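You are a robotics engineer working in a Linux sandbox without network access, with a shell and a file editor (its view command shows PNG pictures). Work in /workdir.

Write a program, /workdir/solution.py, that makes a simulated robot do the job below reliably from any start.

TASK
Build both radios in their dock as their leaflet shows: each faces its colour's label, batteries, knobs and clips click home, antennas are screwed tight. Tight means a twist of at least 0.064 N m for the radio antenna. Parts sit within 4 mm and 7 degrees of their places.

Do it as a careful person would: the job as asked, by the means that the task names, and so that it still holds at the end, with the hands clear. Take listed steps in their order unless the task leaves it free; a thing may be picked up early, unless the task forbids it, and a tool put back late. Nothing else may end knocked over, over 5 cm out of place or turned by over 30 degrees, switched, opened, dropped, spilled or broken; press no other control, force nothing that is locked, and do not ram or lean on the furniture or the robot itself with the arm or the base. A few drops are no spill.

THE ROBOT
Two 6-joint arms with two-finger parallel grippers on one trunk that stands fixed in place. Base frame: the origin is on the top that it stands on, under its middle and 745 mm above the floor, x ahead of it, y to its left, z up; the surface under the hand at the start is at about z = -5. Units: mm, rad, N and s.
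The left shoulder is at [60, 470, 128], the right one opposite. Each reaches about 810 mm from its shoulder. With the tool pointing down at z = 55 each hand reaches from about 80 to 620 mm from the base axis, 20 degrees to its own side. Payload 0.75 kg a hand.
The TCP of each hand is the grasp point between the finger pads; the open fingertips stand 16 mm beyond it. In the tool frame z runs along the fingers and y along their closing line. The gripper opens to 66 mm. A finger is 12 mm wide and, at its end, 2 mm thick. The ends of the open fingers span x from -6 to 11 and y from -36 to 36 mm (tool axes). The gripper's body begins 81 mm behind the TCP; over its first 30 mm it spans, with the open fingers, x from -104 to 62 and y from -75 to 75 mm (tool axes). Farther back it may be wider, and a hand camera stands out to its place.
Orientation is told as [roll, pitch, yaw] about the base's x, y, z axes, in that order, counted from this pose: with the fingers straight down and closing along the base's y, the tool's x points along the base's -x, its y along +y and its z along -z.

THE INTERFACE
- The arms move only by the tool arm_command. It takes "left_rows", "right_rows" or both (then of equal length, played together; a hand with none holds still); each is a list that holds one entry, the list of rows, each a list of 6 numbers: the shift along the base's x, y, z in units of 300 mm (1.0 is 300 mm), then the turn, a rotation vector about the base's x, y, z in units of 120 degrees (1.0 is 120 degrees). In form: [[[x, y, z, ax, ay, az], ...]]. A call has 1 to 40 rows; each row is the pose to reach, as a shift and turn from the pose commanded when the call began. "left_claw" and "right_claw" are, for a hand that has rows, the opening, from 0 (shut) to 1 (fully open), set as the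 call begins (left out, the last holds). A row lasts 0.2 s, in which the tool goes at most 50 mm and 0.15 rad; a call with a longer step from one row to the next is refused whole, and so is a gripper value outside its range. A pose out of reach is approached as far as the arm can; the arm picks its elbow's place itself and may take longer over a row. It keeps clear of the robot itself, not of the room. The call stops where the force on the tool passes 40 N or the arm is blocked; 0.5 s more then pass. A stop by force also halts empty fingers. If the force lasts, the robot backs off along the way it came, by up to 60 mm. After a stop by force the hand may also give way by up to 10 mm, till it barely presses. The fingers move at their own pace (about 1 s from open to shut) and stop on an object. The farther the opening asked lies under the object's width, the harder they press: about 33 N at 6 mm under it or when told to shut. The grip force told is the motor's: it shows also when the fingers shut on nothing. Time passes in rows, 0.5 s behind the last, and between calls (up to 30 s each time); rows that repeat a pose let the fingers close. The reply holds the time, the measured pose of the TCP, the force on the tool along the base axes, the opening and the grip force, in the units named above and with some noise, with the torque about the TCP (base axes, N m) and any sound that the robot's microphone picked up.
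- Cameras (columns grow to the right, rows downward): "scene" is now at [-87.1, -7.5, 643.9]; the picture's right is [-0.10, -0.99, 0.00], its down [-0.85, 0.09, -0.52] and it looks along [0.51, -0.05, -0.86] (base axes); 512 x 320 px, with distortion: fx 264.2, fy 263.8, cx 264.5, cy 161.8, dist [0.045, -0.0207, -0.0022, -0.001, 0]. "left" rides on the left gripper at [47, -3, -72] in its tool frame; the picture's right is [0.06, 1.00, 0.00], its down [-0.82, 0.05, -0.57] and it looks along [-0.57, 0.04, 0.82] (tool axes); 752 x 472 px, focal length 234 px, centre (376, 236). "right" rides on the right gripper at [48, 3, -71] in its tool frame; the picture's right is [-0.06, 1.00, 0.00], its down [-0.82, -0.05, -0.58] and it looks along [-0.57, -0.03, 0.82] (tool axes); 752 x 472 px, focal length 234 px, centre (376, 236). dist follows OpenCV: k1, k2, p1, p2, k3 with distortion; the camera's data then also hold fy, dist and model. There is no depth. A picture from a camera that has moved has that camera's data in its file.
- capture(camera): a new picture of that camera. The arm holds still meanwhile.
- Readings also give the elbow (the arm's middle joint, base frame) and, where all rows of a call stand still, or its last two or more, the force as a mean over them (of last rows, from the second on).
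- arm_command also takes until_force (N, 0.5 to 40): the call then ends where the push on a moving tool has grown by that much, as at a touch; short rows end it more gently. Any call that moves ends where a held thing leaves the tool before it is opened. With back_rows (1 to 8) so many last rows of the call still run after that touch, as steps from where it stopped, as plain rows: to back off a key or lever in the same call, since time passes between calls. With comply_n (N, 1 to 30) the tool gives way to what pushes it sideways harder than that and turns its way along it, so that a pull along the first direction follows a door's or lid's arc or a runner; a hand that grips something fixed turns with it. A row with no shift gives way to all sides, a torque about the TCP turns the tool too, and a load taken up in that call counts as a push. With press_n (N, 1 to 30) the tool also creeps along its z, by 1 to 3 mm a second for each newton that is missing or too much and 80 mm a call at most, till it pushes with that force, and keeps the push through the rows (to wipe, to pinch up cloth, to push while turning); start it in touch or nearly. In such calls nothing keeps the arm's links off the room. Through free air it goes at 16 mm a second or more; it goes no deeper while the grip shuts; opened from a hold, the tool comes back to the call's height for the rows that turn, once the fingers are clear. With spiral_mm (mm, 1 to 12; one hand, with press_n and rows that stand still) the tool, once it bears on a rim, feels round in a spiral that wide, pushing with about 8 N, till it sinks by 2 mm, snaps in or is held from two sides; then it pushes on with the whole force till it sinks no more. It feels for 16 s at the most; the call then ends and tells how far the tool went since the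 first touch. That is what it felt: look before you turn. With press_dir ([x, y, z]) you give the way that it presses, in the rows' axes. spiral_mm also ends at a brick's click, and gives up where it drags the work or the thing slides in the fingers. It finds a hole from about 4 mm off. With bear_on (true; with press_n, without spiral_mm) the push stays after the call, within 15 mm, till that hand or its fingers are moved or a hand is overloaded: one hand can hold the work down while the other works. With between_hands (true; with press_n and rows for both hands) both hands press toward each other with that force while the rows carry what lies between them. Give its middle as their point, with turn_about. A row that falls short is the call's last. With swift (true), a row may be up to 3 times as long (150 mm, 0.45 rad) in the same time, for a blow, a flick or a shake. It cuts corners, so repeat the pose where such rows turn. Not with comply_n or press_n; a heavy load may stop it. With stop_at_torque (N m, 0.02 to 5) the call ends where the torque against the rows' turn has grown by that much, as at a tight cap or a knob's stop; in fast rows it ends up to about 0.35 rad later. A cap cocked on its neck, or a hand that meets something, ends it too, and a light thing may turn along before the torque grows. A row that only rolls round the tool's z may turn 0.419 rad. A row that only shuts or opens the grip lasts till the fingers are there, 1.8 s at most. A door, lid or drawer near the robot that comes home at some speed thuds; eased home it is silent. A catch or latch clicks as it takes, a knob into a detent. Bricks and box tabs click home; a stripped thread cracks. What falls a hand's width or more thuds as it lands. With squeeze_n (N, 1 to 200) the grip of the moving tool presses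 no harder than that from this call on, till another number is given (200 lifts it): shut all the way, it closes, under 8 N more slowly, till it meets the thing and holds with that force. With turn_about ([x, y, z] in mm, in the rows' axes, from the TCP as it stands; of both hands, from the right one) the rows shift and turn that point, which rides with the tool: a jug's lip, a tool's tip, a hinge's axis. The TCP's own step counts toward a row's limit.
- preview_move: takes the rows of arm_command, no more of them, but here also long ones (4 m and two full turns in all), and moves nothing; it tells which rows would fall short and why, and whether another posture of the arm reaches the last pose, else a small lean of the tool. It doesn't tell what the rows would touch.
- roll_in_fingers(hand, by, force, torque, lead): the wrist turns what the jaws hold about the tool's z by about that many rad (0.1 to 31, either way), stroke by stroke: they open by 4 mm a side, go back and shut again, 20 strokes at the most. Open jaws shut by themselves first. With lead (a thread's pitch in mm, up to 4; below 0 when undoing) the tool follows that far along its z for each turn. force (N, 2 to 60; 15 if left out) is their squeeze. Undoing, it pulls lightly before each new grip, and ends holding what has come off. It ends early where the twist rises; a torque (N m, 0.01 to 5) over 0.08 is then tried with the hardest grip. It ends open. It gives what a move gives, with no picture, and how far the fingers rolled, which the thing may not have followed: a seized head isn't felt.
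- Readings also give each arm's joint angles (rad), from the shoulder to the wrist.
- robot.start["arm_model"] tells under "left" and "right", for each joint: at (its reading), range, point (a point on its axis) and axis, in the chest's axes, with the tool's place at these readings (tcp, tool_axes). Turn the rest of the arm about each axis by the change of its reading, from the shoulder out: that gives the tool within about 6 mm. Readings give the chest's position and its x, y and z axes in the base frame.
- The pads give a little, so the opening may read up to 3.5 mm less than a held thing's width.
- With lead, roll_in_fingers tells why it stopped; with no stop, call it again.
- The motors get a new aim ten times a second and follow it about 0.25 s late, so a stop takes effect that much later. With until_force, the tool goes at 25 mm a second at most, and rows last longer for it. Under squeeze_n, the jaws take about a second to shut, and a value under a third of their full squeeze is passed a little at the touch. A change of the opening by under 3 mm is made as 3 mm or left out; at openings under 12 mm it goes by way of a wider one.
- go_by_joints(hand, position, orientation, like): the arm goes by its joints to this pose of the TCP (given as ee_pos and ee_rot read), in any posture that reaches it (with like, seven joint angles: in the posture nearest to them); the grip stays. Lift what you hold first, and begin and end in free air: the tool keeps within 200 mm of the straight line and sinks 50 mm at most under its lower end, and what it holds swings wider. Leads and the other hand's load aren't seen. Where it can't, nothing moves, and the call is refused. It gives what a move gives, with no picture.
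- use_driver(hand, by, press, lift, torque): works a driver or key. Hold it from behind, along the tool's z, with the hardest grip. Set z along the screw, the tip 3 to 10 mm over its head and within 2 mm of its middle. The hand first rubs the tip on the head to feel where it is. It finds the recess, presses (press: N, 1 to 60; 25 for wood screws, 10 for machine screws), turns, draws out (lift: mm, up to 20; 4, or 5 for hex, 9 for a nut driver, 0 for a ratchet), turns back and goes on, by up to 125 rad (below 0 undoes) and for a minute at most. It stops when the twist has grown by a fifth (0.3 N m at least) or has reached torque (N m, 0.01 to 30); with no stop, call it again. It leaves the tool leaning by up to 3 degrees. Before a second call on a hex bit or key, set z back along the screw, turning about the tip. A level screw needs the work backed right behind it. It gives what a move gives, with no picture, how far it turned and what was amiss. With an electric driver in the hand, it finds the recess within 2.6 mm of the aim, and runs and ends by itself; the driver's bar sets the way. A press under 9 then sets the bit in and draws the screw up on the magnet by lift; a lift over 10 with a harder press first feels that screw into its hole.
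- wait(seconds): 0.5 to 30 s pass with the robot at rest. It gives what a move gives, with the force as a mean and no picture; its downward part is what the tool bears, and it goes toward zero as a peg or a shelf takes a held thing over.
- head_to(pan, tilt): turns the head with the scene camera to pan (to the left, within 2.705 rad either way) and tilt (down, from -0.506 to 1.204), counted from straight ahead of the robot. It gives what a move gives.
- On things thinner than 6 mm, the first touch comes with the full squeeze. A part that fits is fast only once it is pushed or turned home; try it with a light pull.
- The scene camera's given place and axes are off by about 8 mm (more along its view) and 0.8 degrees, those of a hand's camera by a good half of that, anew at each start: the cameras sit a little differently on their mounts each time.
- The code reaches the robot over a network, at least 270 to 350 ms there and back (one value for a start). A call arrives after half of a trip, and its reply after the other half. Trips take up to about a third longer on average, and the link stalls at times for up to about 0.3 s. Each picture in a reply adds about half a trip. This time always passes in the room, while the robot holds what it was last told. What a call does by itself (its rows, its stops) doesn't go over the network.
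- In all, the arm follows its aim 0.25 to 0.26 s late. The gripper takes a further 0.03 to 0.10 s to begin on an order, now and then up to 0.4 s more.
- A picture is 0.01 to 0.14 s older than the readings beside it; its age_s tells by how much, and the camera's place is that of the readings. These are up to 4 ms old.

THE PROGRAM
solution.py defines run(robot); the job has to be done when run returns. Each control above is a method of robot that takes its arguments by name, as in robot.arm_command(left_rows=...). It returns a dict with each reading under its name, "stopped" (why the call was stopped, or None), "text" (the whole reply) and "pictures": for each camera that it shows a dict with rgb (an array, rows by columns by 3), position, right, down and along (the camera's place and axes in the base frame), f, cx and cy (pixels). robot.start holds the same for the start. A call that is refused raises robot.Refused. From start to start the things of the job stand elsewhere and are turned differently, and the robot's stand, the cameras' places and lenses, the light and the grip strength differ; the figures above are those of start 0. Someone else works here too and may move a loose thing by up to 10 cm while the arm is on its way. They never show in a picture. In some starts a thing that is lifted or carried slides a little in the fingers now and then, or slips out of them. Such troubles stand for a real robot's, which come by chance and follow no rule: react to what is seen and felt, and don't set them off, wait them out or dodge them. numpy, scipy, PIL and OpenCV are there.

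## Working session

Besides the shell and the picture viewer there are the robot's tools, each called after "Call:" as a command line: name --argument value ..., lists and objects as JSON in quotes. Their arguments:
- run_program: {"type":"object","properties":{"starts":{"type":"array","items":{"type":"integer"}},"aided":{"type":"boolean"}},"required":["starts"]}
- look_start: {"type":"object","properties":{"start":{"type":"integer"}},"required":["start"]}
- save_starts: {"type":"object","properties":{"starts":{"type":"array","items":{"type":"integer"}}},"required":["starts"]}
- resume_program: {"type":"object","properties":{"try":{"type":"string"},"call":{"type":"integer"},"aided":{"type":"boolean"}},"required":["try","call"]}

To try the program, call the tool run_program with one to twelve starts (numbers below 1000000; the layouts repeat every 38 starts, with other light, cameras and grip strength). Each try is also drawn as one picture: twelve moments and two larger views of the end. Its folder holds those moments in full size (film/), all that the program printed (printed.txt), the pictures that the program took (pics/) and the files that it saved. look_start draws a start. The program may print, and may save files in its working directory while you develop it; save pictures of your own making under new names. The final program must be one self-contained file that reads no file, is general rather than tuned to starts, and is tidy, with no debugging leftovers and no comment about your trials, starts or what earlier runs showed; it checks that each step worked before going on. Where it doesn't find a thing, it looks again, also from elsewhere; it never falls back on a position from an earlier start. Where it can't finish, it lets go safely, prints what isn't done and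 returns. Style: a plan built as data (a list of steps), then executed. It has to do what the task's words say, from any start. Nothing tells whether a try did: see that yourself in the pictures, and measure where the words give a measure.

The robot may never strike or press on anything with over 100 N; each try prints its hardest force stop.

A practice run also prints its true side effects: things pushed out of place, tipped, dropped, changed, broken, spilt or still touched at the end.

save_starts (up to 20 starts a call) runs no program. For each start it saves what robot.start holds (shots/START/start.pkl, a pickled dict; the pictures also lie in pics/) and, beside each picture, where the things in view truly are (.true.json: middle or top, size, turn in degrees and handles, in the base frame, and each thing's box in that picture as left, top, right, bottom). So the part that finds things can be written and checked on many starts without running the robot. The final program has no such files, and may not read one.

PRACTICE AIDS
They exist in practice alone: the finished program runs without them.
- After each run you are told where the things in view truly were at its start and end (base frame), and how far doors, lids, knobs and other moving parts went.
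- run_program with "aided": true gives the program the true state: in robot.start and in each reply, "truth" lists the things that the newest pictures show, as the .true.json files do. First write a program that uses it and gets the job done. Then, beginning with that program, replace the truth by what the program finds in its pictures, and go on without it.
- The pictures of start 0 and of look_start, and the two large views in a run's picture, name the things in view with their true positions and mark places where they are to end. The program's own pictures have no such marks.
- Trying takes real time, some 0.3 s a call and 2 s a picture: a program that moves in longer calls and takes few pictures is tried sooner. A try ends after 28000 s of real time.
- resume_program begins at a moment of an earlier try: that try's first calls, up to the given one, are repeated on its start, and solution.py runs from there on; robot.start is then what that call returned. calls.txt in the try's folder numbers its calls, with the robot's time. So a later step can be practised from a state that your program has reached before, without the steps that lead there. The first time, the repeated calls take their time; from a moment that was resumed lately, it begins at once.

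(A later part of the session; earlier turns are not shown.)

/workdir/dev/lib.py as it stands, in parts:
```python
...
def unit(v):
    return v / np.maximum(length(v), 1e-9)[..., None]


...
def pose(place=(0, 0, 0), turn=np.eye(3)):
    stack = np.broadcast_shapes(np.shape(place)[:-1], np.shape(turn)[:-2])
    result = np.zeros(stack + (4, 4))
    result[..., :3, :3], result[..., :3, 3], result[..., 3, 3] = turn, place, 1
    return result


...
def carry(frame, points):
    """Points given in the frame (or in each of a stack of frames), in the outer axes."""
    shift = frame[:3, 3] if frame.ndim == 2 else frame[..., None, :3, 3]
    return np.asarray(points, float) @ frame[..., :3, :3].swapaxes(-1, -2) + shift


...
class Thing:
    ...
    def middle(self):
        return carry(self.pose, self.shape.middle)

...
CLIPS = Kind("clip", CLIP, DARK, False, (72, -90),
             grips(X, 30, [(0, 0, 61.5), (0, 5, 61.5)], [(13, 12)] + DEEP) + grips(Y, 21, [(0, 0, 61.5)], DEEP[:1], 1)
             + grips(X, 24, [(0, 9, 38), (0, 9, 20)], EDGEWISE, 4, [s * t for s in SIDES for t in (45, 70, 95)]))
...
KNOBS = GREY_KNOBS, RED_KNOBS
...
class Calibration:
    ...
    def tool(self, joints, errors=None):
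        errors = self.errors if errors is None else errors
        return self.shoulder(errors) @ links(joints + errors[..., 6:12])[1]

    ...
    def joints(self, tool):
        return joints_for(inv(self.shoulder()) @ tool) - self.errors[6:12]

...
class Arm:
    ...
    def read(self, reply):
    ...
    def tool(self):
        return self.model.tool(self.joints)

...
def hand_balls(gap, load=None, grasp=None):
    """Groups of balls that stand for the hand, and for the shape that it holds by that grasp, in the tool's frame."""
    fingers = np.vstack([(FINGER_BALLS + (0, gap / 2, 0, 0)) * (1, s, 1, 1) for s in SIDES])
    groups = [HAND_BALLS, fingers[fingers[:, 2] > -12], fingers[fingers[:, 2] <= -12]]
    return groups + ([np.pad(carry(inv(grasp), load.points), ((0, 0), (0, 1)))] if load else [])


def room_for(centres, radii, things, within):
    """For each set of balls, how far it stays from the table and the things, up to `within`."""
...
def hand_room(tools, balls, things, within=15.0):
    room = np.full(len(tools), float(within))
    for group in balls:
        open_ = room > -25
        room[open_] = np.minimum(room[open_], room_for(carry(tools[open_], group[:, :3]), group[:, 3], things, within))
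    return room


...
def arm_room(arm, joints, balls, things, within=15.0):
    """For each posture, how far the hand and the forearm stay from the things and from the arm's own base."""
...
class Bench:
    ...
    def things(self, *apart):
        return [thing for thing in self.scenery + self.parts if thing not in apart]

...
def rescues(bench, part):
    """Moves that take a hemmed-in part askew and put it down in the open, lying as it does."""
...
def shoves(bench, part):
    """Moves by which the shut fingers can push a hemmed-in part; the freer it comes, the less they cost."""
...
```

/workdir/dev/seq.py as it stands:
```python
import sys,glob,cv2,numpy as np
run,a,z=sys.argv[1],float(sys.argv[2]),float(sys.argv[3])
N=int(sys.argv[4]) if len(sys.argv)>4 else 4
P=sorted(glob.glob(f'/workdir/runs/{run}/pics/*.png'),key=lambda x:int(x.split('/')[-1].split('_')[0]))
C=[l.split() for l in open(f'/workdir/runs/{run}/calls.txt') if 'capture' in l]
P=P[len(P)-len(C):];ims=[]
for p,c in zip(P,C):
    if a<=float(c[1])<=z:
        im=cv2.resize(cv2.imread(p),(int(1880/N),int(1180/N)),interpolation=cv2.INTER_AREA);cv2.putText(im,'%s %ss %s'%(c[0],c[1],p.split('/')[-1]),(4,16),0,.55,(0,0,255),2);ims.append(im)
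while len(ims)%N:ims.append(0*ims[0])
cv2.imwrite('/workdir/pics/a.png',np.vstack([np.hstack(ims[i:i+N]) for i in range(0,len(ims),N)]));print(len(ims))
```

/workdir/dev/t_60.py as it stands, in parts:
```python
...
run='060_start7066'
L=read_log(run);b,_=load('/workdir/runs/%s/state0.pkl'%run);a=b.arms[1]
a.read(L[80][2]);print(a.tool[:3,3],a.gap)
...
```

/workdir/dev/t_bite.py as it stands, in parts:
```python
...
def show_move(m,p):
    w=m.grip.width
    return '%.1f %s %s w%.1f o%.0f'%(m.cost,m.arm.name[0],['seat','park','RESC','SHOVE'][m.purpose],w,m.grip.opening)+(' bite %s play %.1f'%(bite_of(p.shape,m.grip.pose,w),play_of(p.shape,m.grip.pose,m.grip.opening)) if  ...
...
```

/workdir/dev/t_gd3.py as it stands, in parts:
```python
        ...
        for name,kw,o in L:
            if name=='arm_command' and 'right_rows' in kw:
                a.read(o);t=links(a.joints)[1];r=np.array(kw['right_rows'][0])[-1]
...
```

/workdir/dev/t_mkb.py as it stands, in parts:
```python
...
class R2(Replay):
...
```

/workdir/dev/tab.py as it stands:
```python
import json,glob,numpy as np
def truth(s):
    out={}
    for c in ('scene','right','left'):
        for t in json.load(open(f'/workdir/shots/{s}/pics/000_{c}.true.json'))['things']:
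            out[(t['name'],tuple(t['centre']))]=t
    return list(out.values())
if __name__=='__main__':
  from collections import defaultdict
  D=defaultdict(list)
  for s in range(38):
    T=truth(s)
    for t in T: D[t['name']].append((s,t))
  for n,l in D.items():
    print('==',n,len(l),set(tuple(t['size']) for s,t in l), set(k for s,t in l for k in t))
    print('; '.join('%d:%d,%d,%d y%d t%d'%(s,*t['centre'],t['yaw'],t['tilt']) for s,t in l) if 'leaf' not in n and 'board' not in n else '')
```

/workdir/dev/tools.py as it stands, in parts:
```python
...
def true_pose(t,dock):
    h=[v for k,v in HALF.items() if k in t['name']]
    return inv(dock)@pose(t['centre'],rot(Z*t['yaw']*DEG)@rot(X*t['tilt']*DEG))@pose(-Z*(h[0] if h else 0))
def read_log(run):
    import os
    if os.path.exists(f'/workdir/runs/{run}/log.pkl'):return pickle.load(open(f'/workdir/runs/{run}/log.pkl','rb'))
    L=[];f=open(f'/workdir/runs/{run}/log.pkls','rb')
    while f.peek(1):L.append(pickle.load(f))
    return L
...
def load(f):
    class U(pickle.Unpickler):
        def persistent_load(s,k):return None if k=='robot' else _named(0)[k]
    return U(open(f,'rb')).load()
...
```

Call:
run_program --starts '[5736,6876,6914,6990,7066]' --aided true

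```text
start 5736: the program ran to its end; ended at 354 s after 118 calls; force stops 0; side effects: none; picture: runs/061_start5736/film.png
truly, at the start (base frame, mm): yellow radio body middle [213.0, 212.0, 61.0], turned -37.0 degrees; blue radio body middle [109.0, -173.0, 61.0], turned -125.0 degrees; battery pack middle [252.0, 292.0, 10.0], turned -147.0 degrees; grey channel knob middle [174.0, 123.0, 9.0], turned 26.0 degrees; red volume knob middle [352.0, 72.0, 11.0], turned 132.0 degrees; belt clip middle [289.0, 194.0, 6.0], turned -8.0 degrees; radio antenna middle [373.0, 337.0, 45.0], turned -101.0 degrees; battery pack middle [273.0, -210.0, 10.0], turned -119.0 degrees; grey channel knob middle [95.0, -321.0, 9.0], turned 12.0 degrees; red volume knob middle [346.0, -58.0, 11.0], turned -102.0 degrees; belt clip middle [148.0, -357.0, 6.0], turned -106.0 degrees; radio antenna middle [247.0, -341.0, 45.0], turned -101.0 degrees; radio leaflet middle [484.0, -300.0, 125.0], turned -101.0 degrees; sauce pump leaflet middle [590.0, 174.0, 125.0], turned -101.0 degrees
truly, at the end (base frame, mm): yellow radio body middle [213.0, 212.0, 61.0], turned -37.0 degrees; blue radio body middle [109.0, -173.0, 61.0], turned -125.0 degrees; battery pack middle [252.0, 292.0, 10.0], turned -147.0 degrees; grey channel knob middle [175.0, 121.0, 9.0], turned -63.0 degrees; red volume knob middle [352.0, 72.0, 11.0], turned 132.0 degrees; belt clip middle [289.0, 194.0, 6.0], turned -8.0 degrees; radio antenna middle [373.0, 337.0, 45.0], turned -101.0 degrees; battery pack middle [273.0, -210.0, 10.0], turned -119.0 degrees; grey channel knob middle [203.0, -241.0, 9.0], turned -125.0 degrees; red volume knob middle [346.0, -58.0, 11.0], turned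 -102.0 degrees; belt clip middle [308.0, -110.0, 6.0], turned 145.0 degrees; radio antenna middle [247.0, -341.0, 45.0], turned -101.0 degrees; radio leaflet middle [484.0, -300.0, 125.0], turned -101.0 degrees
FREE after 2 [106.2  87.5   4.7]

start 6876: the program ran to its end; ended at 336 s after 107 calls; force stops 0; side effects: none; picture: runs/061_start6876/film.png
truly, at the start (base frame, mm): yellow radio body middle [213.0, 212.0, 67.0], turned -37.0 degrees; blue radio body middle [109.0, -173.0, 67.0], turned -125.0 degrees; battery pack middle [252.0, 292.0, 16.0], turned -147.0 degrees; grey channel knob middle [174.0, 123.0, 15.0], turned 26.0 degrees; red volume knob middle [352.0, 72.0, 16.0], turned 132.0 degrees; belt clip middle [289.0, 194.0, 11.0], turned -8.0 degrees; radio antenna middle [373.0, 337.0, 50.0], turned -101.0 degrees; battery pack middle [273.0, -210.0, 16.0], turned -119.0 degrees; grey channel knob middle [95.0, -321.0, 15.0], turned 12.0 degrees; red volume knob middle [346.0, -58.0, 16.0], turned -102.0 degrees; belt clip middle [148.0, -357.0, 11.0], turned -106.0 degrees; radio antenna middle [247.0, -341.0, 50.0], turned -101.0 degrees; radio leaflet middle [484.0, -300.0, 131.0], turned -101.0 degrees; sauce pump leaflet middle [590.0, 174.0, 131.0], turned -101.0 degrees
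truly, at the end (base frame, mm): yellow radio body middle [213.0, 212.0, 67.0], turned -37.0 degrees; blue radio body middle [109.0, -173.0, 67.0], turned -125.0 degrees; battery pack middle [252.0, 292.0, 16.0], turned -147.0 degrees; grey channel knob middle [175.0, 121.0, 15.0], turned -63.0 degrees; red volume knob middle [352.0, 72.0, 16.0], turned 132.0 degrees; belt clip middle [289.0, 194.0, 11.0], turned -8.0 degrees; radio antenna middle [373.0, 337.0, 50.0], turned -101.0 degrees; battery pack middle [273.0, -210.0, 16.0], turned -119.0 degrees; grey channel knob middle [181.0, -258.0, 15.0], turned 100.0 degrees; red volume knob middle [346.0, -58.0, 16.0], turned -102.0 degrees; belt clip middle [276.0, -153.0, 11.0], turned -143.0 degrees; radio antenna middle [247.0, -341.0, 50.0], turned -101.0 degrees; radio leaflet middle [484.0, -300.0, 131.0], turned -101.0 degrees
FREE after 2 [154.8  64.3   3.9]

start 6914: the program ran to its end; ended at 354 s after 113 calls; force stops 1, the hardest at 40 N; side effects: none; picture: runs/061_start6914/film.png
truly, at the start (base frame, mm): yellow radio body middle [213.0, 212.0, 59.0], turned -37.0 degrees; blue radio body middle [109.0, -173.0, 59.0], turned -125.0 degrees; battery pack middle [252.0, 292.0, 8.0], turned -147.0 degrees; grey channel knob middle [174.0, 123.0, 8.0], turned 26.0 degrees; red volume knob middle [352.0, 72.0, 9.0], turned 132.0 degrees; belt clip middle [289.0, 194.0, 4.0], turned -8.0 degrees; radio antenna middle [373.0, 337.0, 43.0], turned -101.0 degrees; battery pack middle [273.0, -210.0, 8.0], turned -119.0 degrees; grey channel knob middle [95.0, -321.0, 8.0], turned 12.0 degrees; red volume knob middle [346.0, -58.0, 9.0], turned -102.0 degrees; belt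 clip middle [148.0, -357.0, 4.0], turned -106.0 degrees; radio antenna middle [247.0, -341.0, 43.0], turned -101.0 degrees; radio leaflet middle [484.0, -300.0, 123.0], turned -101.0 degrees; sauce pump leaflet middle [590.0, 174.0, 123.0], turned -101.0 degrees; twin radio dock middle [241.0, 11.0, 21.0], turned -101.0 degrees; white parts board middle [251.0, 9.0, 26.0], turned -101.0 degrees
truly, at the end (base frame, mm): yellow radio body middle [213.0, 212.0, 59.0], turned -37.0 degrees; blue radio body middle [109.0, -173.0, 59.0], turned -125.0 degrees; battery pack middle [252.0, 292.0, 8.0], turned -147.0 degrees; grey channel knob middle [175.0, 121.0, 8.0], turned -62.0 degrees; red volume knob middle [352.0, 72.0, 9.0], turned 132.0 degrees; belt clip middle [290.0, 194.0, 4.0], turned -8.0 degrees; radio antenna middle [373.0, 337.0, 43.0], turned -101.0 degrees; battery pack middle [273.0, -210.0, 8.0], turned -119.0 degrees; grey channel knob middle [200.0, -246.0, 8.0], turned -123.0 degrees; red volume knob middle [346.0, -58.0, 9.0], turned -102.0 degrees; belt clip middle [285.0, -122.0, 4.0], turned 93.0 degrees; radio antenna middle [247.0, -341.0, 43.0], turned -101.0 degrees; radio leaflet middle [484.0, -300.0, 123.0], turned -101.0 degrees
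Setback the right arm was stopped in row 3 (right hand): the force on the tool passed its limit at 40 N (the readings are from after the stop); the commanded pose is now the measured one
FREE after 2 [122.4  68.1   4.1]

start 6990: the program ran to its end; ended at 440 s after 141 calls; force stops 1, the hardest at 42 N; side effects: none; picture: runs/061_start6990/film.png
truly, at the start (base frame, mm): yellow radio body middle [213.0, 212.0, 64.0], turned -37.0 degrees; blue radio body middle [109.0, -173.0, 64.0], turned -125.0 degrees; battery pack middle [252.0, 292.0, 13.0], turned -147.0 degrees; grey channel knob middle [174.0, 123.0, 12.0], turned 26.0 degrees; red volume knob middle [352.0, 72.0, 13.0], turned 132.0 degrees; belt clip middle [289.0, 194.0, 8.0], turned -8.0 degrees; radio antenna middle [373.0, 337.0, 47.0], turned -101.0 degrees; battery pack middle [273.0, -210.0, 13.0], turned -119.0 degrees; grey channel knob middle [95.0, -321.0, 12.0], turned 12.0 degrees; red volume knob middle [346.0, -58.0, 13.0], turned -102.0 degrees; belt clip middle [148.0, -357.0, 8.0], turned -106.0 degrees; radio antenna middle [247.0, -341.0, 47.0], turned -101.0 degrees; radio leaflet middle [484.0, -300.0, 128.0], turned -101.0 degrees; sauce pump leaflet middle [590.0, 174.0, 128.0], turned -101.0 degrees; twin radio dock middle [241.0, 11.0, 26.0], turned -101.0 degrees; white parts board middle [251.0, 9.0, 31.0], turned -101.0 degrees
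truly, at the end (base frame, mm): yellow radio body middle [213.0, 215.0, 64.0], turned -37.0 degrees; blue radio body middle [109.0, -169.0, 64.0], turned -125.0 degrees; battery pack middle [252.0, 294.0, 13.0], turned -147.0 degrees; grey channel knob middle [175.0, 124.0, 12.0], turned -62.0 degrees; red volume knob middle [352.0, 75.0, 13.0], turned 132.0 degrees; belt clip middle [290.0, 197.0, 8.0], turned -8.0 degrees; radio antenna middle [373.0, 339.0, 47.0], turned -101.0 degrees; battery pack middle [273.0, -208.0, 13.0], turned -119.0 degrees; grey channel knob middle [206.0, -234.0, 12.0], turned 58.0 degrees; red volume knob middle [346.0, -55.0, 13.0], turned -102.0 degrees; belt clip middle [202.0, -157.0, 8.0], turned -62.0 degrees; radio antenna middle [246.0, -339.0, 47.0], turned -101.0 degrees; radio leaflet middle [484.0, -300.0, 128.0], turned -101.0 degrees
FREE after 4 [172.4  -7.9   4.4]

start 7066: the program ran to its end; ended at 343 s after 111 calls; force stops 0; side effects: none; picture: runs/061_start7066/film.png
truly, at the start (base frame, mm): yellow radio body middle [213.0, 212.0, 69.0], turned -37.0 degrees; blue radio body middle [109.0, -173.0, 69.0], turned -125.0 degrees; battery pack middle [252.0, 292.0, 18.0], turned -147.0 degrees; grey channel knob middle [174.0, 123.0, 17.0], turned 26.0 degrees; red volume knob middle [352.0, 72.0, 18.0], turned 132.0 degrees; belt clip middle [289.0, 194.0, 13.0], turned -8.0 degrees; radio antenna middle [373.0, 337.0, 52.0], turned -101.0 degrees; battery pack middle [273.0, -210.0, 18.0], turned -119.0 degrees; grey channel knob middle [95.0, -321.0, 17.0], turned 12.0 degrees; red volume knob middle [346.0, -58.0, 18.0], turned -102.0 degrees; belt clip middle [148.0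, -357.0, 13.0], turned -106.0 degrees; radio antenna middle [247.0, -341.0, 52.0], turned -101.0 degrees; twin radio dock middle [241.0, 11.0, 31.0], turned -101.0 degrees; white parts board middle [251.0, 9.0, 36.0], turned -101.0 degrees; sauce pump leaflet middle [590.0, 174.0, 132.0], turned -101.0 degrees; radio leaflet middle [484.0, -300.0, 132.0], turned -101.0 degrees
truly, at the end (base frame, mm): yellow radio body middle [213.0, 212.0, 69.0], turned -37.0 degrees; blue radio body middle [109.0, -173.0, 69.0], turned -125.0 degrees; battery pack middle [252.0, 292.0, 18.0], turned -147.0 degrees; grey channel knob middle [175.0, 121.0, 17.0], turned -63.0 degrees; red volume knob middle [352.0, 72.0, 18.0], turned 132.0 degrees; belt clip middle [289.0, 194.0, 13.0], turned -8.0 degrees; radio antenna middle [373.0, 337.0, 52.0], turned -101.0 degrees; battery pack middle [273.0, -210.0, 18.0], turned -119.0 degrees; grey channel knob middle [179.0, -259.0, 17.0], turned 96.0 degrees; red volume knob middle [346.0, -58.0, 18.0], turned -102.0 degrees; belt clip middle [167.0, -208.0, 13.0], turned -163.0 degrees; radio antenna middle [247.0, -341.0, 52.0], turned -101.0 degrees; radio leaflet middle [484.0, -300.0, 132.0], turned -101.0 degrees
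FREE after 2 [228.4 -33.2   3.5]
```

```bash
cd /workdir && for s in 5736 6876 6914 6990 7066; do echo "--- $s"; sed -n '/== clip/,$p' runs/061_start$s/trace.txt | grep -v "confirm\|rejected" | cut -c1-260 ; done
```

```text
--- 5736
== clip 1 right 51.97 (365.2 -20.2 -6.7) (-0.1 -0.9 0.3) lean [14, 14] (0, 0, 0) SHOVE
  #78 clip 1.00 true (381.8 7.8 -6.8) err (-0.1 0.6 0.1) tilt 72/72
  shoved (-16.5 -28.6 0) (-14.5 -24.5 1.9) (5.8 -3.9 5) 0.0
  found clip (370.5 -33.2 3.4) 0.73/0.95 tilt 72 err 0.6
== clip 1 right 22.46 (130 77.8 -7.4) (-0.9 0.4 0.3) lean [27, 27] (30, 42, 0) SKEW
  #97 clip 0.95 true (375 -0.8 -6.8) err (-0.6 -0.2 -0.1) tilt 72/72
  gripped 32.2 (0.4 0 -1 0.2 -0.1 0)
  #105 clip 0.22 moved (-2.8 0.1 11 -0.4 0.3 0.6) true (135.5 74.8 38.5) err (-3.5 -0.6 -15.2) tilt 86/73
  parked (1.8 -0.4 -2.8 0.4 -0.3 0.4) (0.7 1.6 2.1)
  found clip (106.2 87.5 4.7) 0.61/0.71 tilt 72 err 1.3
--- 6876
== clip 1 right 42.6 (375.6 40.5 -6.4) (-0.1 -0.9 0.3) lean [34, 34] (0, 0, 0) SHOVE
  #73 clip 0.90 true (381.7 7.7 -7.2) err (-0.4 0.3 0.8) tilt 72/72
  shoved (-5.7 32.5 0) (-5.2 33.2 0.2) (-0.7 4.7 -1.9) 0.0
  found clip (386 -2.8 -0.5) 0.63/0.88 tilt 62 err 0.2
== clip 1 right 23.37 (167.6 94.2 -6.8) (-0.5 -0.7 0.5) lean [22, 22] (30, 42, 0) SKEW
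  #87 clip 0.88 true (396.5 25.3 -16.5) err (0.2 -0.2 0.1) tilt 62/62
  gripped 29.0 (-0.7 0 -0.7 0 -0.4 0)
  #94 clip 0.35 moved (0.4 0 -0.1 -0.1 -0.9 0.4) true (174.7 94 40) err (-2.6 3.5 -4) tilt 64/63
  parked (0.8 -0.1 -1.7 -0.2 -0.7 -0.1) (0.2 0.3 7.1)
  found clip (154.8 64.3 3.9) 0.56/0.71 tilt 72 err 0.4
--- 6914
== clip 1 right 53.58 (375.8 40.8 -6.6) (-0.1 -0.9 0.3) lean [39, 39] (0, 0, 0) SHOVE
  #72 clip 0.90 true (381.9 7.9 -6.6) err (-0.4 0.3 0) tilt 72/73
trim 5 (0.7 0.4 -0.7) (0.2 0.2 0.5)
  shoved (-5.7 32.5 0) (-4 31.2 0.3) (-8.5 2.6 3.1) 0.0
  found clip (392.7 -8.2 -0.2) 0.61/0.91 tilt 63 err 0.5
== clip 1 right 37.85 (130.5 40.3 -6.9) (-0.2 0.9 0.5) lean [25, 25] (30, 42, 0) SKEW
  #93 clip 0.96 true (410.1 16.3 -16.1) err (-0.2 0.3 0.3) tilt 62/63
  gripped 33.2 (-0.6 0 -1.4 -0.4 -0.3 0)
  [98 arm_command] stopped in row 3 (right hand): the force on the tool passed its limit at 40 N (the readings are from after the stop); the commanded pose is now the measured one
! the right arm was stopped in row 3 (right hand): the force on the tool passed its limit at 40 N (the readings are from after the stop); the commanded pose is now the measured one
  #101 clip 0.31 moved (0 -0.1 0.4 0.3 1.4 0.6) true (129.7 34.2 38.4) err (1.2 2.6 -3.7) tilt 75/62
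  parked (-0.4 1.5 -0.9 0.1 -0.3 0.4) (0 -0.6 1.8)
!! the right arm was stopped in row 3 (right hand): the force on the tool passed its limit at 40 N (the readings are from after the stop); the commanded pose is now the measured one
  found clip (122.4 68.1 4.1) 0.67/0.77 tilt 72 err 1.0
--- 6990
== clip 1 right 33.66 (397.1 96.4 -6) (-0.1 -0.9 0.3) lean [13, 13] (0, 0, 0) SHOVE
  #74 clip 1.00 true (381.4 7.7 -7.3) err (-0.4 1 1.3) tilt 72/71
  shoved (15.6 88.6 0) (17.2 87.8 0) (-2.5 -2.4 -0.3) 0.0
  found clip (422.1 23.5 -5.5) 0.56/0.97 tilt 72 err 1.2
== clip 1 right 47.66 (390.1 26.9 -15.9) (-0.7 -0.7 0.3) lean [53, 53] (0, 0, 0) SHOVE
  #90 clip 0.99 true (445.1 46.7 -16.8) err (-0.6 0 1.1) tilt 72/72
  [93 arm_command] stopped in row 11 (right hand): the force on the tool passed its limit at 42 N (the readings are from after the stop); the commanded pose is now the measured one
  shoved (-54.5 -19.8 0) (-25.7 -10.4 0.1) (1.4 -0.2 0.6) 0.0
  found clip (407.9 19.9 -0.3) 0.61/0.88 tilt 74 err 7.5
== clip 1 right 46.95 (396.9 34.3 -9.9) (-0.6 -0.8 0.3) lean [30, 30] (0, 0, 0) SHOVE
  #104 clip 0.73 true (431.5 48.3 -16.1) err (-1.9 3.5 6.1) tilt 72/74
  shoved (-31 -11.3 0) (-22.2 -6.5 -0.4) (3.4 -16.1 4.5) 0.0
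  found clip (402.7 29.8 -4.8) 0.64/0.90 tilt 72 err 1.6
== clip 1 right 17.97 (153.4 14.1 -7) (0.6 -0.7 0.3) lean [31, 31] (24, 36, 0) SKEW
  #118 clip 0.88 true (412.1 60.5 -17.1) err (0.6 0.2 1.6) tilt 72/72
  gripped 23.9 (-1 0 -1.2 0.1 0.4 0)
  #126 clip 0.36 moved (0 0 0.2 -0.2 5 0.3) true (150.4 15.9 35.4) err (0.7 -0.2 0.5) tilt 76/76
  parked (-0.8 2.2 1.2 0.3 0.8 0.6) (0.1 1.2 14.8)
  found clip (172.4 -7.9 4.4) 0.57/0.67 tilt 72 err 0.8
--- 7066
== clip 1 right 39.76 (375.8 40.8 -6.9) (-0.1 -0.9 0.3) lean [31, 31] (0, 0, 0) SHOVE
  #73 clip 0.89 true (381.8 7.9 -6.7) err (-0.4 0.3 -0.1) tilt 72/73
  shoved (-5.7 32.5 0) (-5.4 33.9 -0.5) (-0.8 1.4 0.7) 0.0
  found clip (385.6 1.9 -0.3) 0.68/0.85 tilt 62 err 0.7
== clip 1 right 19.23 (252.5 -17.7 -6.8) (-0.8 -0.4 0.5) lean [22, 22] (30, 42, 0) SKEW
  #91 clip 0.96 true (396.9 29.5 -16.3) err (-0.2 0.5 0.2) tilt 62/62
  gripped 31.6 (-0.4 0 -0.6 -0.2 -0.1 0)
  #98 clip 0.78 moved (0.2 -0.3 1.7 0.9 -1.3 1.5) true (257.5 -19.3 33.4) err (-0.5 1.5 0.3) tilt 64/64
  parked (1.5 -1.5 -1.2 -0.2 -0.7 0.3) (-0.6 2 6)
  found clip (228.4 -33.2 3.5) 0.67/0.78 tilt 72 err 0.3
```

```bash
cd /workdir && cat > dev/t_61.py <<'E'
from tools import *
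run='061_start6914'
L=read_log(run);b,_=load('/workdir/runs/%s/state0.pkl'%run);a=b.arms[1]
for i in range(92,101):
    if L[i][0]!='arm_command':continue
    a.read(L[i][2]);print(i,L[i][2]['time_s'],len(L[i][1]['right_rows'][0]),a.tool[:3,3],a.gap,a.joints,a.force,L[i][2]['right_moment'],'guard',arm_room(a,a.joints[None],hand_balls(a.gap),[],40))
    for t in b.things():
        r=hand_room(a.tool[None],hand_balls(a.gap),[t],30)[0]
        if r<14:print('      ',t.pose[:3,3],t.shape.high,np.round(r,1))
    print('       ',[(t['centre'],t['tilt']) for t in L[i][2]['truth'] if 'clip' in t['name'] and t['centre'][1]<0])
print(L[98][2]['text'][:400]);print(np.array(L[98][1]['right_rows'][0])*np.repeat([300,120],3))
E
cd dev && python t_61.py; python seq.py 061_start6914 270 320 2
```

```text
92 301.2 7 [363.22  -4.55  74.27] 42.1 [ 0.79 -0.2   2.4   0.07  1.32  1.45] [ 3.1  3.8 -0.7] [-0.12, 0.08, 0.04] guard [38.83]
        [([161.0, -374.0, 0.0], 62)]
94 303.6 5 [370.54 -13.75  44.17] 42.1 [ 0.8  -0.14  2.48  0.08  1.2   1.46] [0.4 0.9 2.3] [-0.11, 0.1, 0.03] guard [20.33]
       [325. -30.   0.] [12.  8. 62.] 8.9
       [345.69  71.01  -0.35] [ 7.41  7.41 85.  ] 7.5
       [381.48   8.2   -6.99] [15.  10.5 68. ] 11.6
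        [([161.0, -374.0, 0.0], 62)]
95 304.9 2 [371.83 -14.77  44.68] 42.1 [ 0.81 -0.13  2.47  0.08  1.21  1.46] [-3.5 -3.   0.8] [0.12, -0.13, 0.04] guard [20.98]
       [325. -30.   0.] [12.  8. 62.] 7.7
       [345.69  71.01  -0.35] [ 7.41  7.41 85.  ] 7.4
       [381.48   8.2   -6.99] [15.  10.5 68. ] 10.8
        [([161.0, -374.0, 0.0], 62)]
96 306.7 5 [377.14 -19.82  27.06] 42.1 [ 0.81 -0.1   2.52  0.09  1.13  1.45] [0.6 0.4 3.1] [-0.08, 0.14, 0.03] guard [5.86]
       [0. 0. 0.] [100.   55.   42.3] 12.6
       [0. 0. 0.] [380.  130.   -0.5] 3.1
       [-270.   70.    0.] [20. 13. 18.] 12.6
       [-325.  -30.    0.] [12.  8. 62.] 12.6
       [-345.   70.    0.] [11.85 11.85 10.  ] 12.6
       [270.  70.   0.] [20. 13. 18.] 12.6
       [325. -30.   0.] [12.  8. 62.] 3.1
       [345.  70.   0.] [11.85 11.85 10.  ] 12.6
       [-225.99  313.31  -10.  ] [210.  96. 265.] 12.6
       [261.   296.05 -10.  ] [210.  96. 265.] 12.6
       [  55.76 -239.95  -11.02] [ 57.29  57.29 700.  ] 12.6
       [-418.49 -260.55  126.53] [110. 110.  50.] 12.6
       [504.75 -89.35 126.68] [110. 110.  50.] 12.6
       [-192.88  -64.11    0.2 ] [ 28.  20. 118.] 12.6
       [203.95 -95.99  -0.03] [ 28.  20. 118.] 12.6
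       [ 48.13 116.31   0.92] [ 7.02  7.02 17.  ] 12.6
       [-80.87  99.07   0.77] [ 7.02  7.02 17.  ] 12.6
       [223.27 109.58   9.4 ] [24.   8.3 78. ] 12.6
       [-250.33  -13.9     8.6 ] [24.   8.3 78. ] 12.6
       [-221.38   12.82   -7.04] [15.  10.5 68. ] 12.6
       [345.69  71.01  -0.35] [ 7.41  7.41 85.  ] 6.5
       [-345.28   69.89   -0.85] [ 7.41  7.41 85.  ] 12.6
       [381.48   8.2   -6.99] [15.  10.5 68. ] 1.9
       [-104.47  -76.96    6.69] [ 7.32  7.32 22.1 ] 12.6
       [357.68 -93.34   6.96] [ 7.32  7.32 22.1 ] 12.6
        [([161.0, -374.0, 0.0], 62)]
97 308.2 2 [377.41 -20.27  26.56] 33.2 [ 0.81 -0.1   2.53  0.09  1.13  1.45] [1.4 0.8 7.8] [0.14, -0.09, -0.01] guard [13.13]
       [0. 0. 0.] [100.   55.   42.3] 14.0
       [0. 0. 0.] [380.  130.   -0.5] 4.5
       [-270.   70.    0.] [20. 13. 18.] 14.0
       [-325.  -30.    0.] [12.  8. 62.] 14.0
       [-345.   70.    0.] [11.85 11.85 10.  ] 14.0
       [270.  70.   0.] [20. 13. 18.] 14.0
       [325. -30.   0.] [12.  8. 62.] 0.8
       [345.  70.   0.] [11.85 11.85 10.  ] 14.0
       [-225.99  313.31  -10.  ] [210.  96. 265.] 14.0
       [261.   296.05 -10.  ] [210.  96. 265.] 14.0
       [  55.76 -239.95  -11.02] [ 57.29  57.29 700.  ] 14.0
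       [-418.49 -260.55  126.53] [110. 110.  50.] 14.0
       [504.75 -89.35 126.68] [110. 110.  50.] 9.4
       [-192.88  -64.11    0.2 ] [ 28.  20. 118.] 14.0
       [203.95 -95.99  -0.03] [ 28.  20. 118.] 14.0
       [ 48.13 116.31   0.92] [ 7.02  7.02 17.  ] 14.0
       [-80.87  99.07   0.77] [ 7.02  7.02 17.  ] 14.0
       [223.27 109.58   9.4 ] [24.   8.3 78. ] 14.0
       [-250.33  -13.9     8.6 ] [24.   8.3 78. ] 14.0
       [-221.38   12.82   -7.04] [15.  10.5 68. ] 14.0
       [345.69  71.01  -0.35] [ 7.41  7.41 85.  ] 6.0
       [-345.28   69.89   -0.85] [ 7.41  7.41 85.  ] 14.0
       [381.48   8.2   -6.99] [15.  10.5 68. ] 0.4
       [-104.47  -76.96    6.69] [ 7.32  7.32 22.1 ] 14.0
       [357.68 -93.34   6.96] [ 7.32  7.32 22.1 ] 14.0
        [([163.0, -374.0, 3.0], 68)]
98 309.5 4 [380.89 -23.35  30.  ] 30.8 [ 0.81 -0.11  2.52  0.09  1.16  1.45] [-0.5 -0.9  6.1] [-0.1, 0.12, 0.03] guard [7.4]
       [0. 0. 0.] [380.  130.   -0.5] 8.2
       [325. -30.   0.] [12.  8. 62.] 1.2
       [504.75 -89.35 126.68] [110. 110.  50.] 7.1
       [345.69  71.01  -0.35] [ 7.41  7.41 85.  ] 7.8
       [381.48   8.2   -6.99] [15.  10.5 68. ] -1.2
        [([159.0, -379.0, 8.0], 74)]
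99 311.5 6 [378.09 -22.73  58.53] 30.8 [ 0.82 -0.2   2.49  0.08  1.27  1.47] [ 0.2  0.3 -4.9] [0.11, -0.07, -0.05] guard [11.99]
       [325. -30.   0.] [12.  8. 62.] 3.8
        [([161.0, -376.0, 36.0], 74)]
100 321.1 39 [129.08  85.73  78.51] 29.7 [ 0.85  0.08  2.07  0.39  0.6  -2.65] [-4.3 -3.4 -0.3] [-0.14, 0.08, 0.06] guard [40.]
        [([281.0, -125.0, 55.0], 75)]
time_s: 309.5
left_ee_pos: [266.3, 468.6, 301.8]
left_ee_rot: [0.0, -0.012, 0.002]
left_wrist_force: [-0.6, -0.4, -0.4]
left_moment: [-0.04, -0.09, -0.04]
left_finger_gap: 65.9
left_finger_force: 0.0
left_joint angles: [0.007, -0.478, 0.0, 1.78, 0.0, 1.827, 0.009]
left_elbow: [-25.1, 470.9, 422.0]
right_ee_pos: [146.5, -355.9, 26.9]
right_ee_rot: [-0.428, 0.11, -0.72]
right_wrist_force: [-0.5, -0.
[[ 2.24  1.84  5.82  0.07 -0.31 -0.03]
 [ 2.09  1.68 13.04  0.07 -0.31 -0.04]
 [ 1.98  1.57 17.    0.06 -0.31 -0.04]
 [ 1.98  1.57 17.    0.06 -0.31 -0.04]]
4
```

View /workdir/pics/a.png

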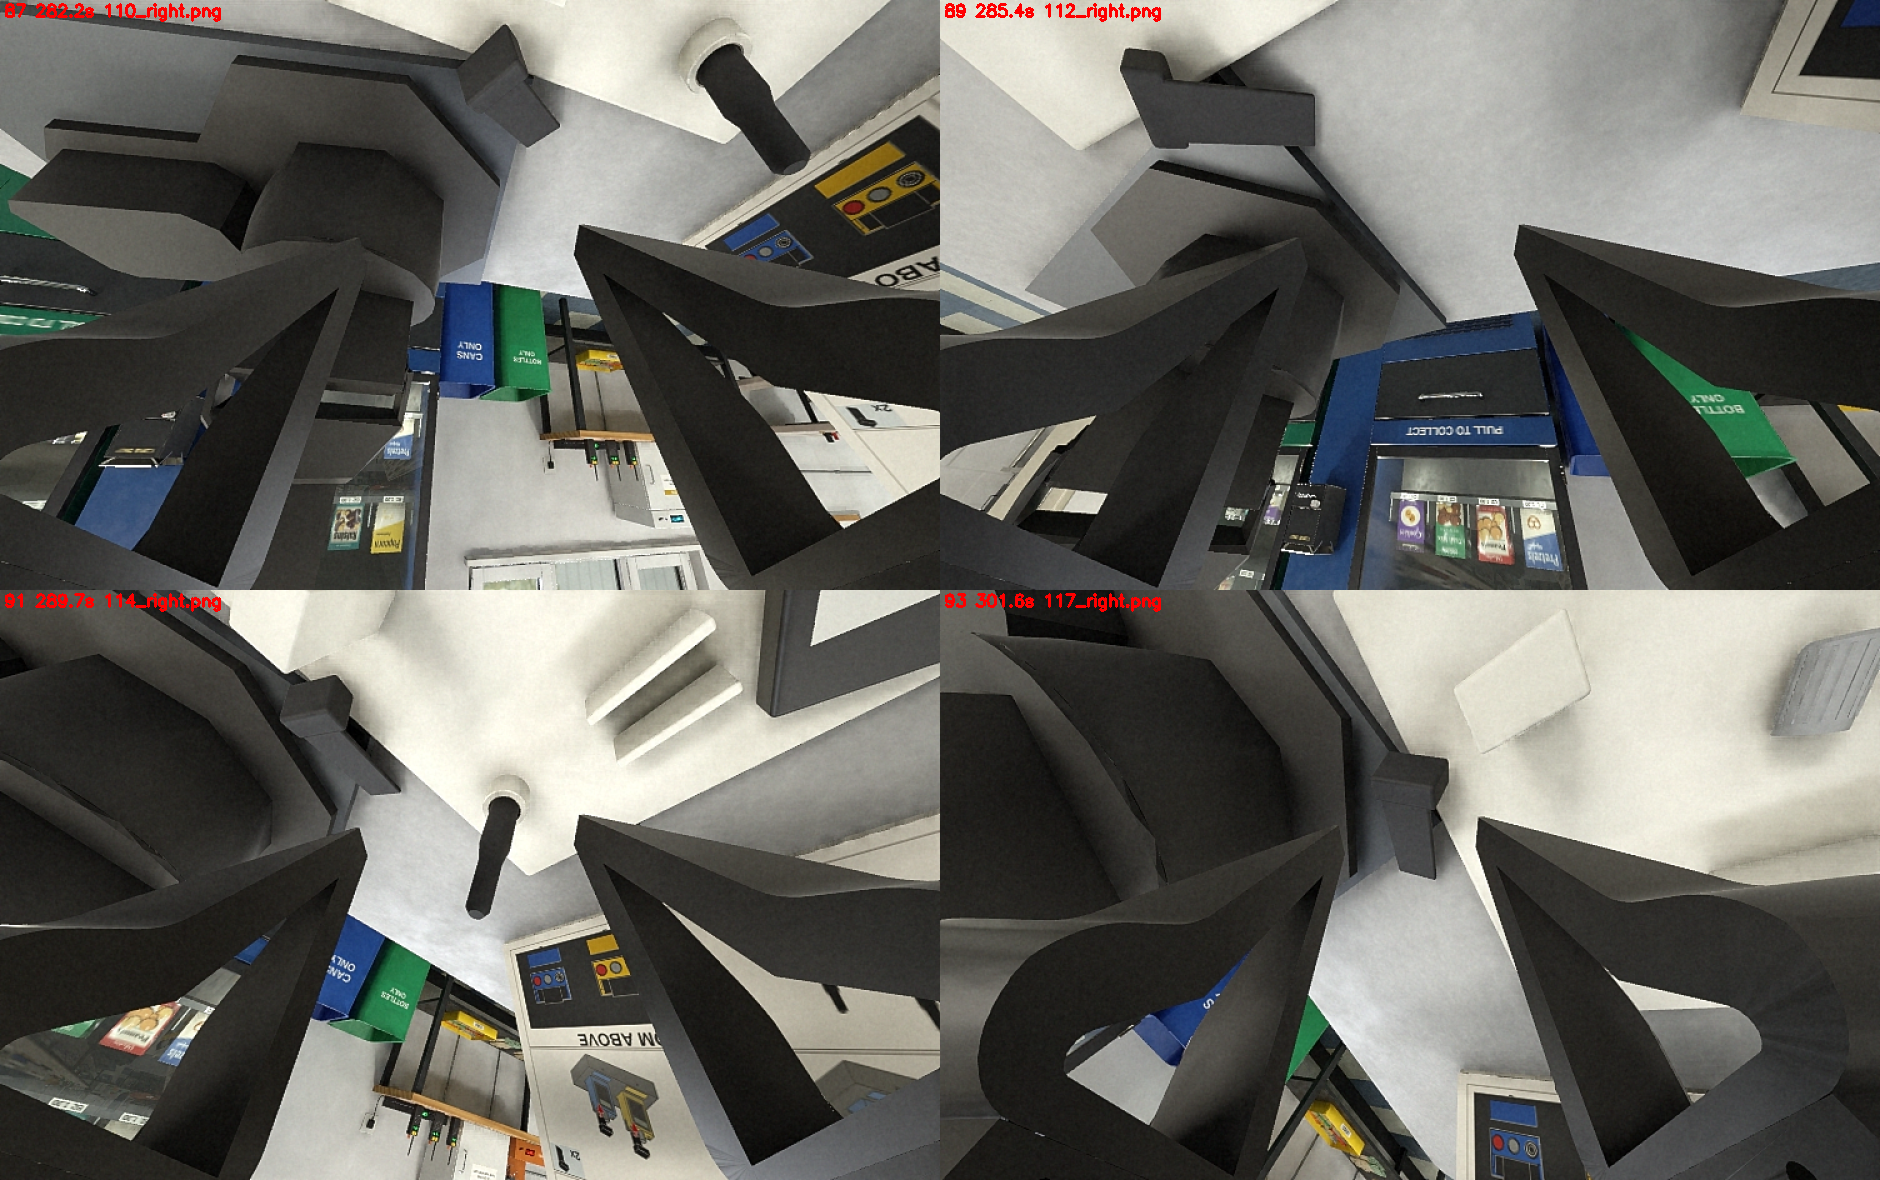

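```bash
cd /workdir && cat > dev/t_61.py <<'E'
from t_bite import *
from t_mkb import R2
run='061_start6990'
L=read_log(run);b,st=load('/workdir/runs/%s/state0.pkl'%run);b.robot=b.arms[0].robot=b.arms[1].robot=R2(st)
p=max([p for p in b.parts if p.kind is CLIPS],key=lambda p:p.middle[0])
b.parts=[q for q in b.parts if not(q.kind in KNOBS and q.middle[0]>300)]
for i in (90,104):
  p.pose=true_pose([t for t in L[i][2]['truth'] if 'clip' in t['name'] and t['centre'][1]<0][0],b.D);print(p.middle)
  pts=carry(p.pose,p.shape.points);way=pose(np.linspace(0,58,9)[:,None]*unit(np.array([-54.5,-19.8,0])))
  for t in b.things(p):
    r=room_for(carry(way,pts+6*Z),0,[t],4)
    if r.min()<4:print(t.shape.high,r)
  print([show_move(m,p) for m in sorted(shoves(b,p),key=lambda m:m.cost)[:3]],[show_move(m,p) for m in sorted(rescues(b,p),key=lambda m:m.cost)[:2]])
E
cat src/*.py > dev/lib.py; cd dev && python t_61.py; sed -n 1,58p ../src/b_shapes.py
```

```text
[422.62  23.43  -6.5 ]
[380.  130.   -0.5] [ 4.    3.61 -0.42 -1.88 -2.63 -2.63 -2.63 -2.63 -2.63]
[110. 110.  50.] [-2.86 -1.64 -1.65 -2.87 -2.59 -0.97  3.48  4.    4.  ]
['50.1 r SHOVE w0.0 o0 by [-31. -11.]', 'inf l SHOVE w0.0 o0 by [-31. -11.]', 'inf l SHOVE w0.0 o0 by [-55. -20.]'] []
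[411.62  22.41  -6.5 ]
[380.  130.   -0.5] [ 1.41 -1.88 -2.63 -2.63 -2.63 -2.63 -2.63 -2.63 -2.93]
[12.  8. 62.] [ 4.    4.    4.    4.    4.    4.    4.    3.09 -0.36]
[110. 110.  50.] [-2.35 -1.26 -2.47 -2.38  0.37  4.    4.    4.    4.  ]
['48.4 r SHOVE w0.0 o0 by [-31. -11.]', 'inf l SHOVE w0.0 o0 by [-31. -11.]', 'inf l SHOVE w0.0 o0 by [-55. -20.]'] ['31.8 r RESC w24.0 o36 bite [3.5 5. ] play 2.4']


# ---------------------------------------------------------------- the things of the job

TABLE_Z = -10.0
DOCK_TOP, POCKET_Z = 42.0, 20.0
SIDES = (-1, 1)

DOCK = Thing(Shape(
    box((-100, 100), (-55, 55), (0, DOCK_TOP), DARK, 2, 4),
    box((-78, -22), (-49, -30), (42.1, 42.3), YELLOW), box((22, 78), (-49, -30), (42.1, 42.3), BLUE),
    *[box((s * 20.5, s * 79.5), (-21.5, 21.5), (42, 42.05), DARK) for s in SIDES]))
BOARD = Thing(Shape(box((-380, 380), (-110, 130), (-.6, -.5), LIGHT, 0, 8),
                    box((-379.5, 379.5), (-109.5, 129.5), (TABLE_Z, -.7), spacing=50)))
BOARD_RIM = Thing(Shape(*[box((s * 379, s * 380), (-110, 130), (TABLE_Z, 0), spacing=50) for s in SIDES],
                        *[box((-380, 380), (y - .5, y + .5), (TABLE_Z, 0), spacing=50) for y in (-110, 130)]))
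STANDS = [Thing(shape, pose((s * x, y, 0))) for s in SIDES for x, y, shape in (
    (270, 70, Shape(*[box((-20, 20), (k * 9, k * 13), (0, 18), GREY, .5) for k in SIDES])),
    (325, -30, Shape(box((-12, 12), (-8, 8), (0, 62), GREY, 1))),
    (345, 70, Shape(lathe(0, 0, [(0, 12), (10, 12)], GREY))))]
FIXTURES = [DOCK, BOARD] + STANDS
SHEET = np.array([(-210, -92, 1), (210, -92, 1), (210, 43, 265), (-210, 43, 265)], float)
LEAFLET = Shape(Solid([*SHEET - 4 * Y, *SHEET + 3 * Y], spacing=50),
                Solid([*SHEET * (.7, 1, 1), (-147, 96, 0), (147, 96, 0)], spacing=50))


def body_shape(ink):
    """A radio's body, from the middle of its underside; the screen looks along -y."""
    return Shape(box((-28, 28), (-20, 2), (0, 110), ink, 4), box((-28, 28), (-8, 20), (0, 26), ink, 3.6),
                 *[box((s * 25, s * 28), (-2, 13.6), (22, 84.5), ink, .5) for s in SIDES],
                 *[lathe(x, -9, [(110, 3), (118, 3)], sides=8) for x in (-19.3, 0, 19.3)],
                 box((-22, 22), (-20.3, -20.1), (37, 102), DARK), box((-28.3, -28.1), (-15, -3), (58, 90), DARK))


BATTERY = Shape(box((-24, 24), (-8, 8), (0, 78), DARK, 2), box((-17, 17), (8.1, 8.3), (20, 50), LIGHT))
CLIP = Shape(box((-15, 15), (-10.5, 10.5), (55, 68), DARK, 1.8), box((-12, 12), (7.6, 10.5), (0, 56), DARK, .4))
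GREY_KNOB = Shape(lathe(0, 0, [(0, 7.4), (22, 7.4)], GREY, 1.2, 1.2),
                  *[lathe(0, 0, [(z - .1, 6.8), (z + .1, 6.8)], GREY) for z in (0, 22)])
RED_KNOB = Shape(lathe(0, 0, [(0, 7.1), (17, 7.1)], RED, 1, 1.2))
ANTENNA = Shape(lathe(0, 0, [(0, 7.5), (46, 7.5), (55, 5.5)], DARK), lathe(0, 0, [(53, 5.5), (85, 5)], DARK, 1))


def finger_pieces(sections, side, ink=NONE, spacing=4.0):
    """Solids between cross-sections (z, x from, x to, y from, y to); y counts outward from the pad."""
    rings = [[(x, side * y, z) for x in (x0, x1) for y in (y0, y1)] for z, x0, x1, y0, y1 in sections]
    return [Solid(a + b, ink, 0, spacing) for a, b in zip(rings, rings[1:])]


FINGER_TIP = [(16, -1.47, 8.37, 0, 1.88), (-15, -12.67, 14.62, 3.09, 15.43)]
FINGER_ROOT = [(-14, -12.67, 14.62, 2.8, 15.43), (-35, -27, 22, 4, 25), (-45, -31, 29, 5, 28),
               (-56, -31, 29, 5.5, 29), (-72, -22, 22, 5.5, 30)]
FINGERS = [Shape(*finger_pieces(FINGER_TIP, s, DARK, 1), *finger_pieces(FINGER_ROOT, s, spacing=12)) for s in SIDES]
OPEN = 66.0


def fingers_at(tool, gap):
    return [Thing(shape, tool @ pose(Y * s * gap / 2)) for s, shape in zip(SIDES, FINGERS)]
```

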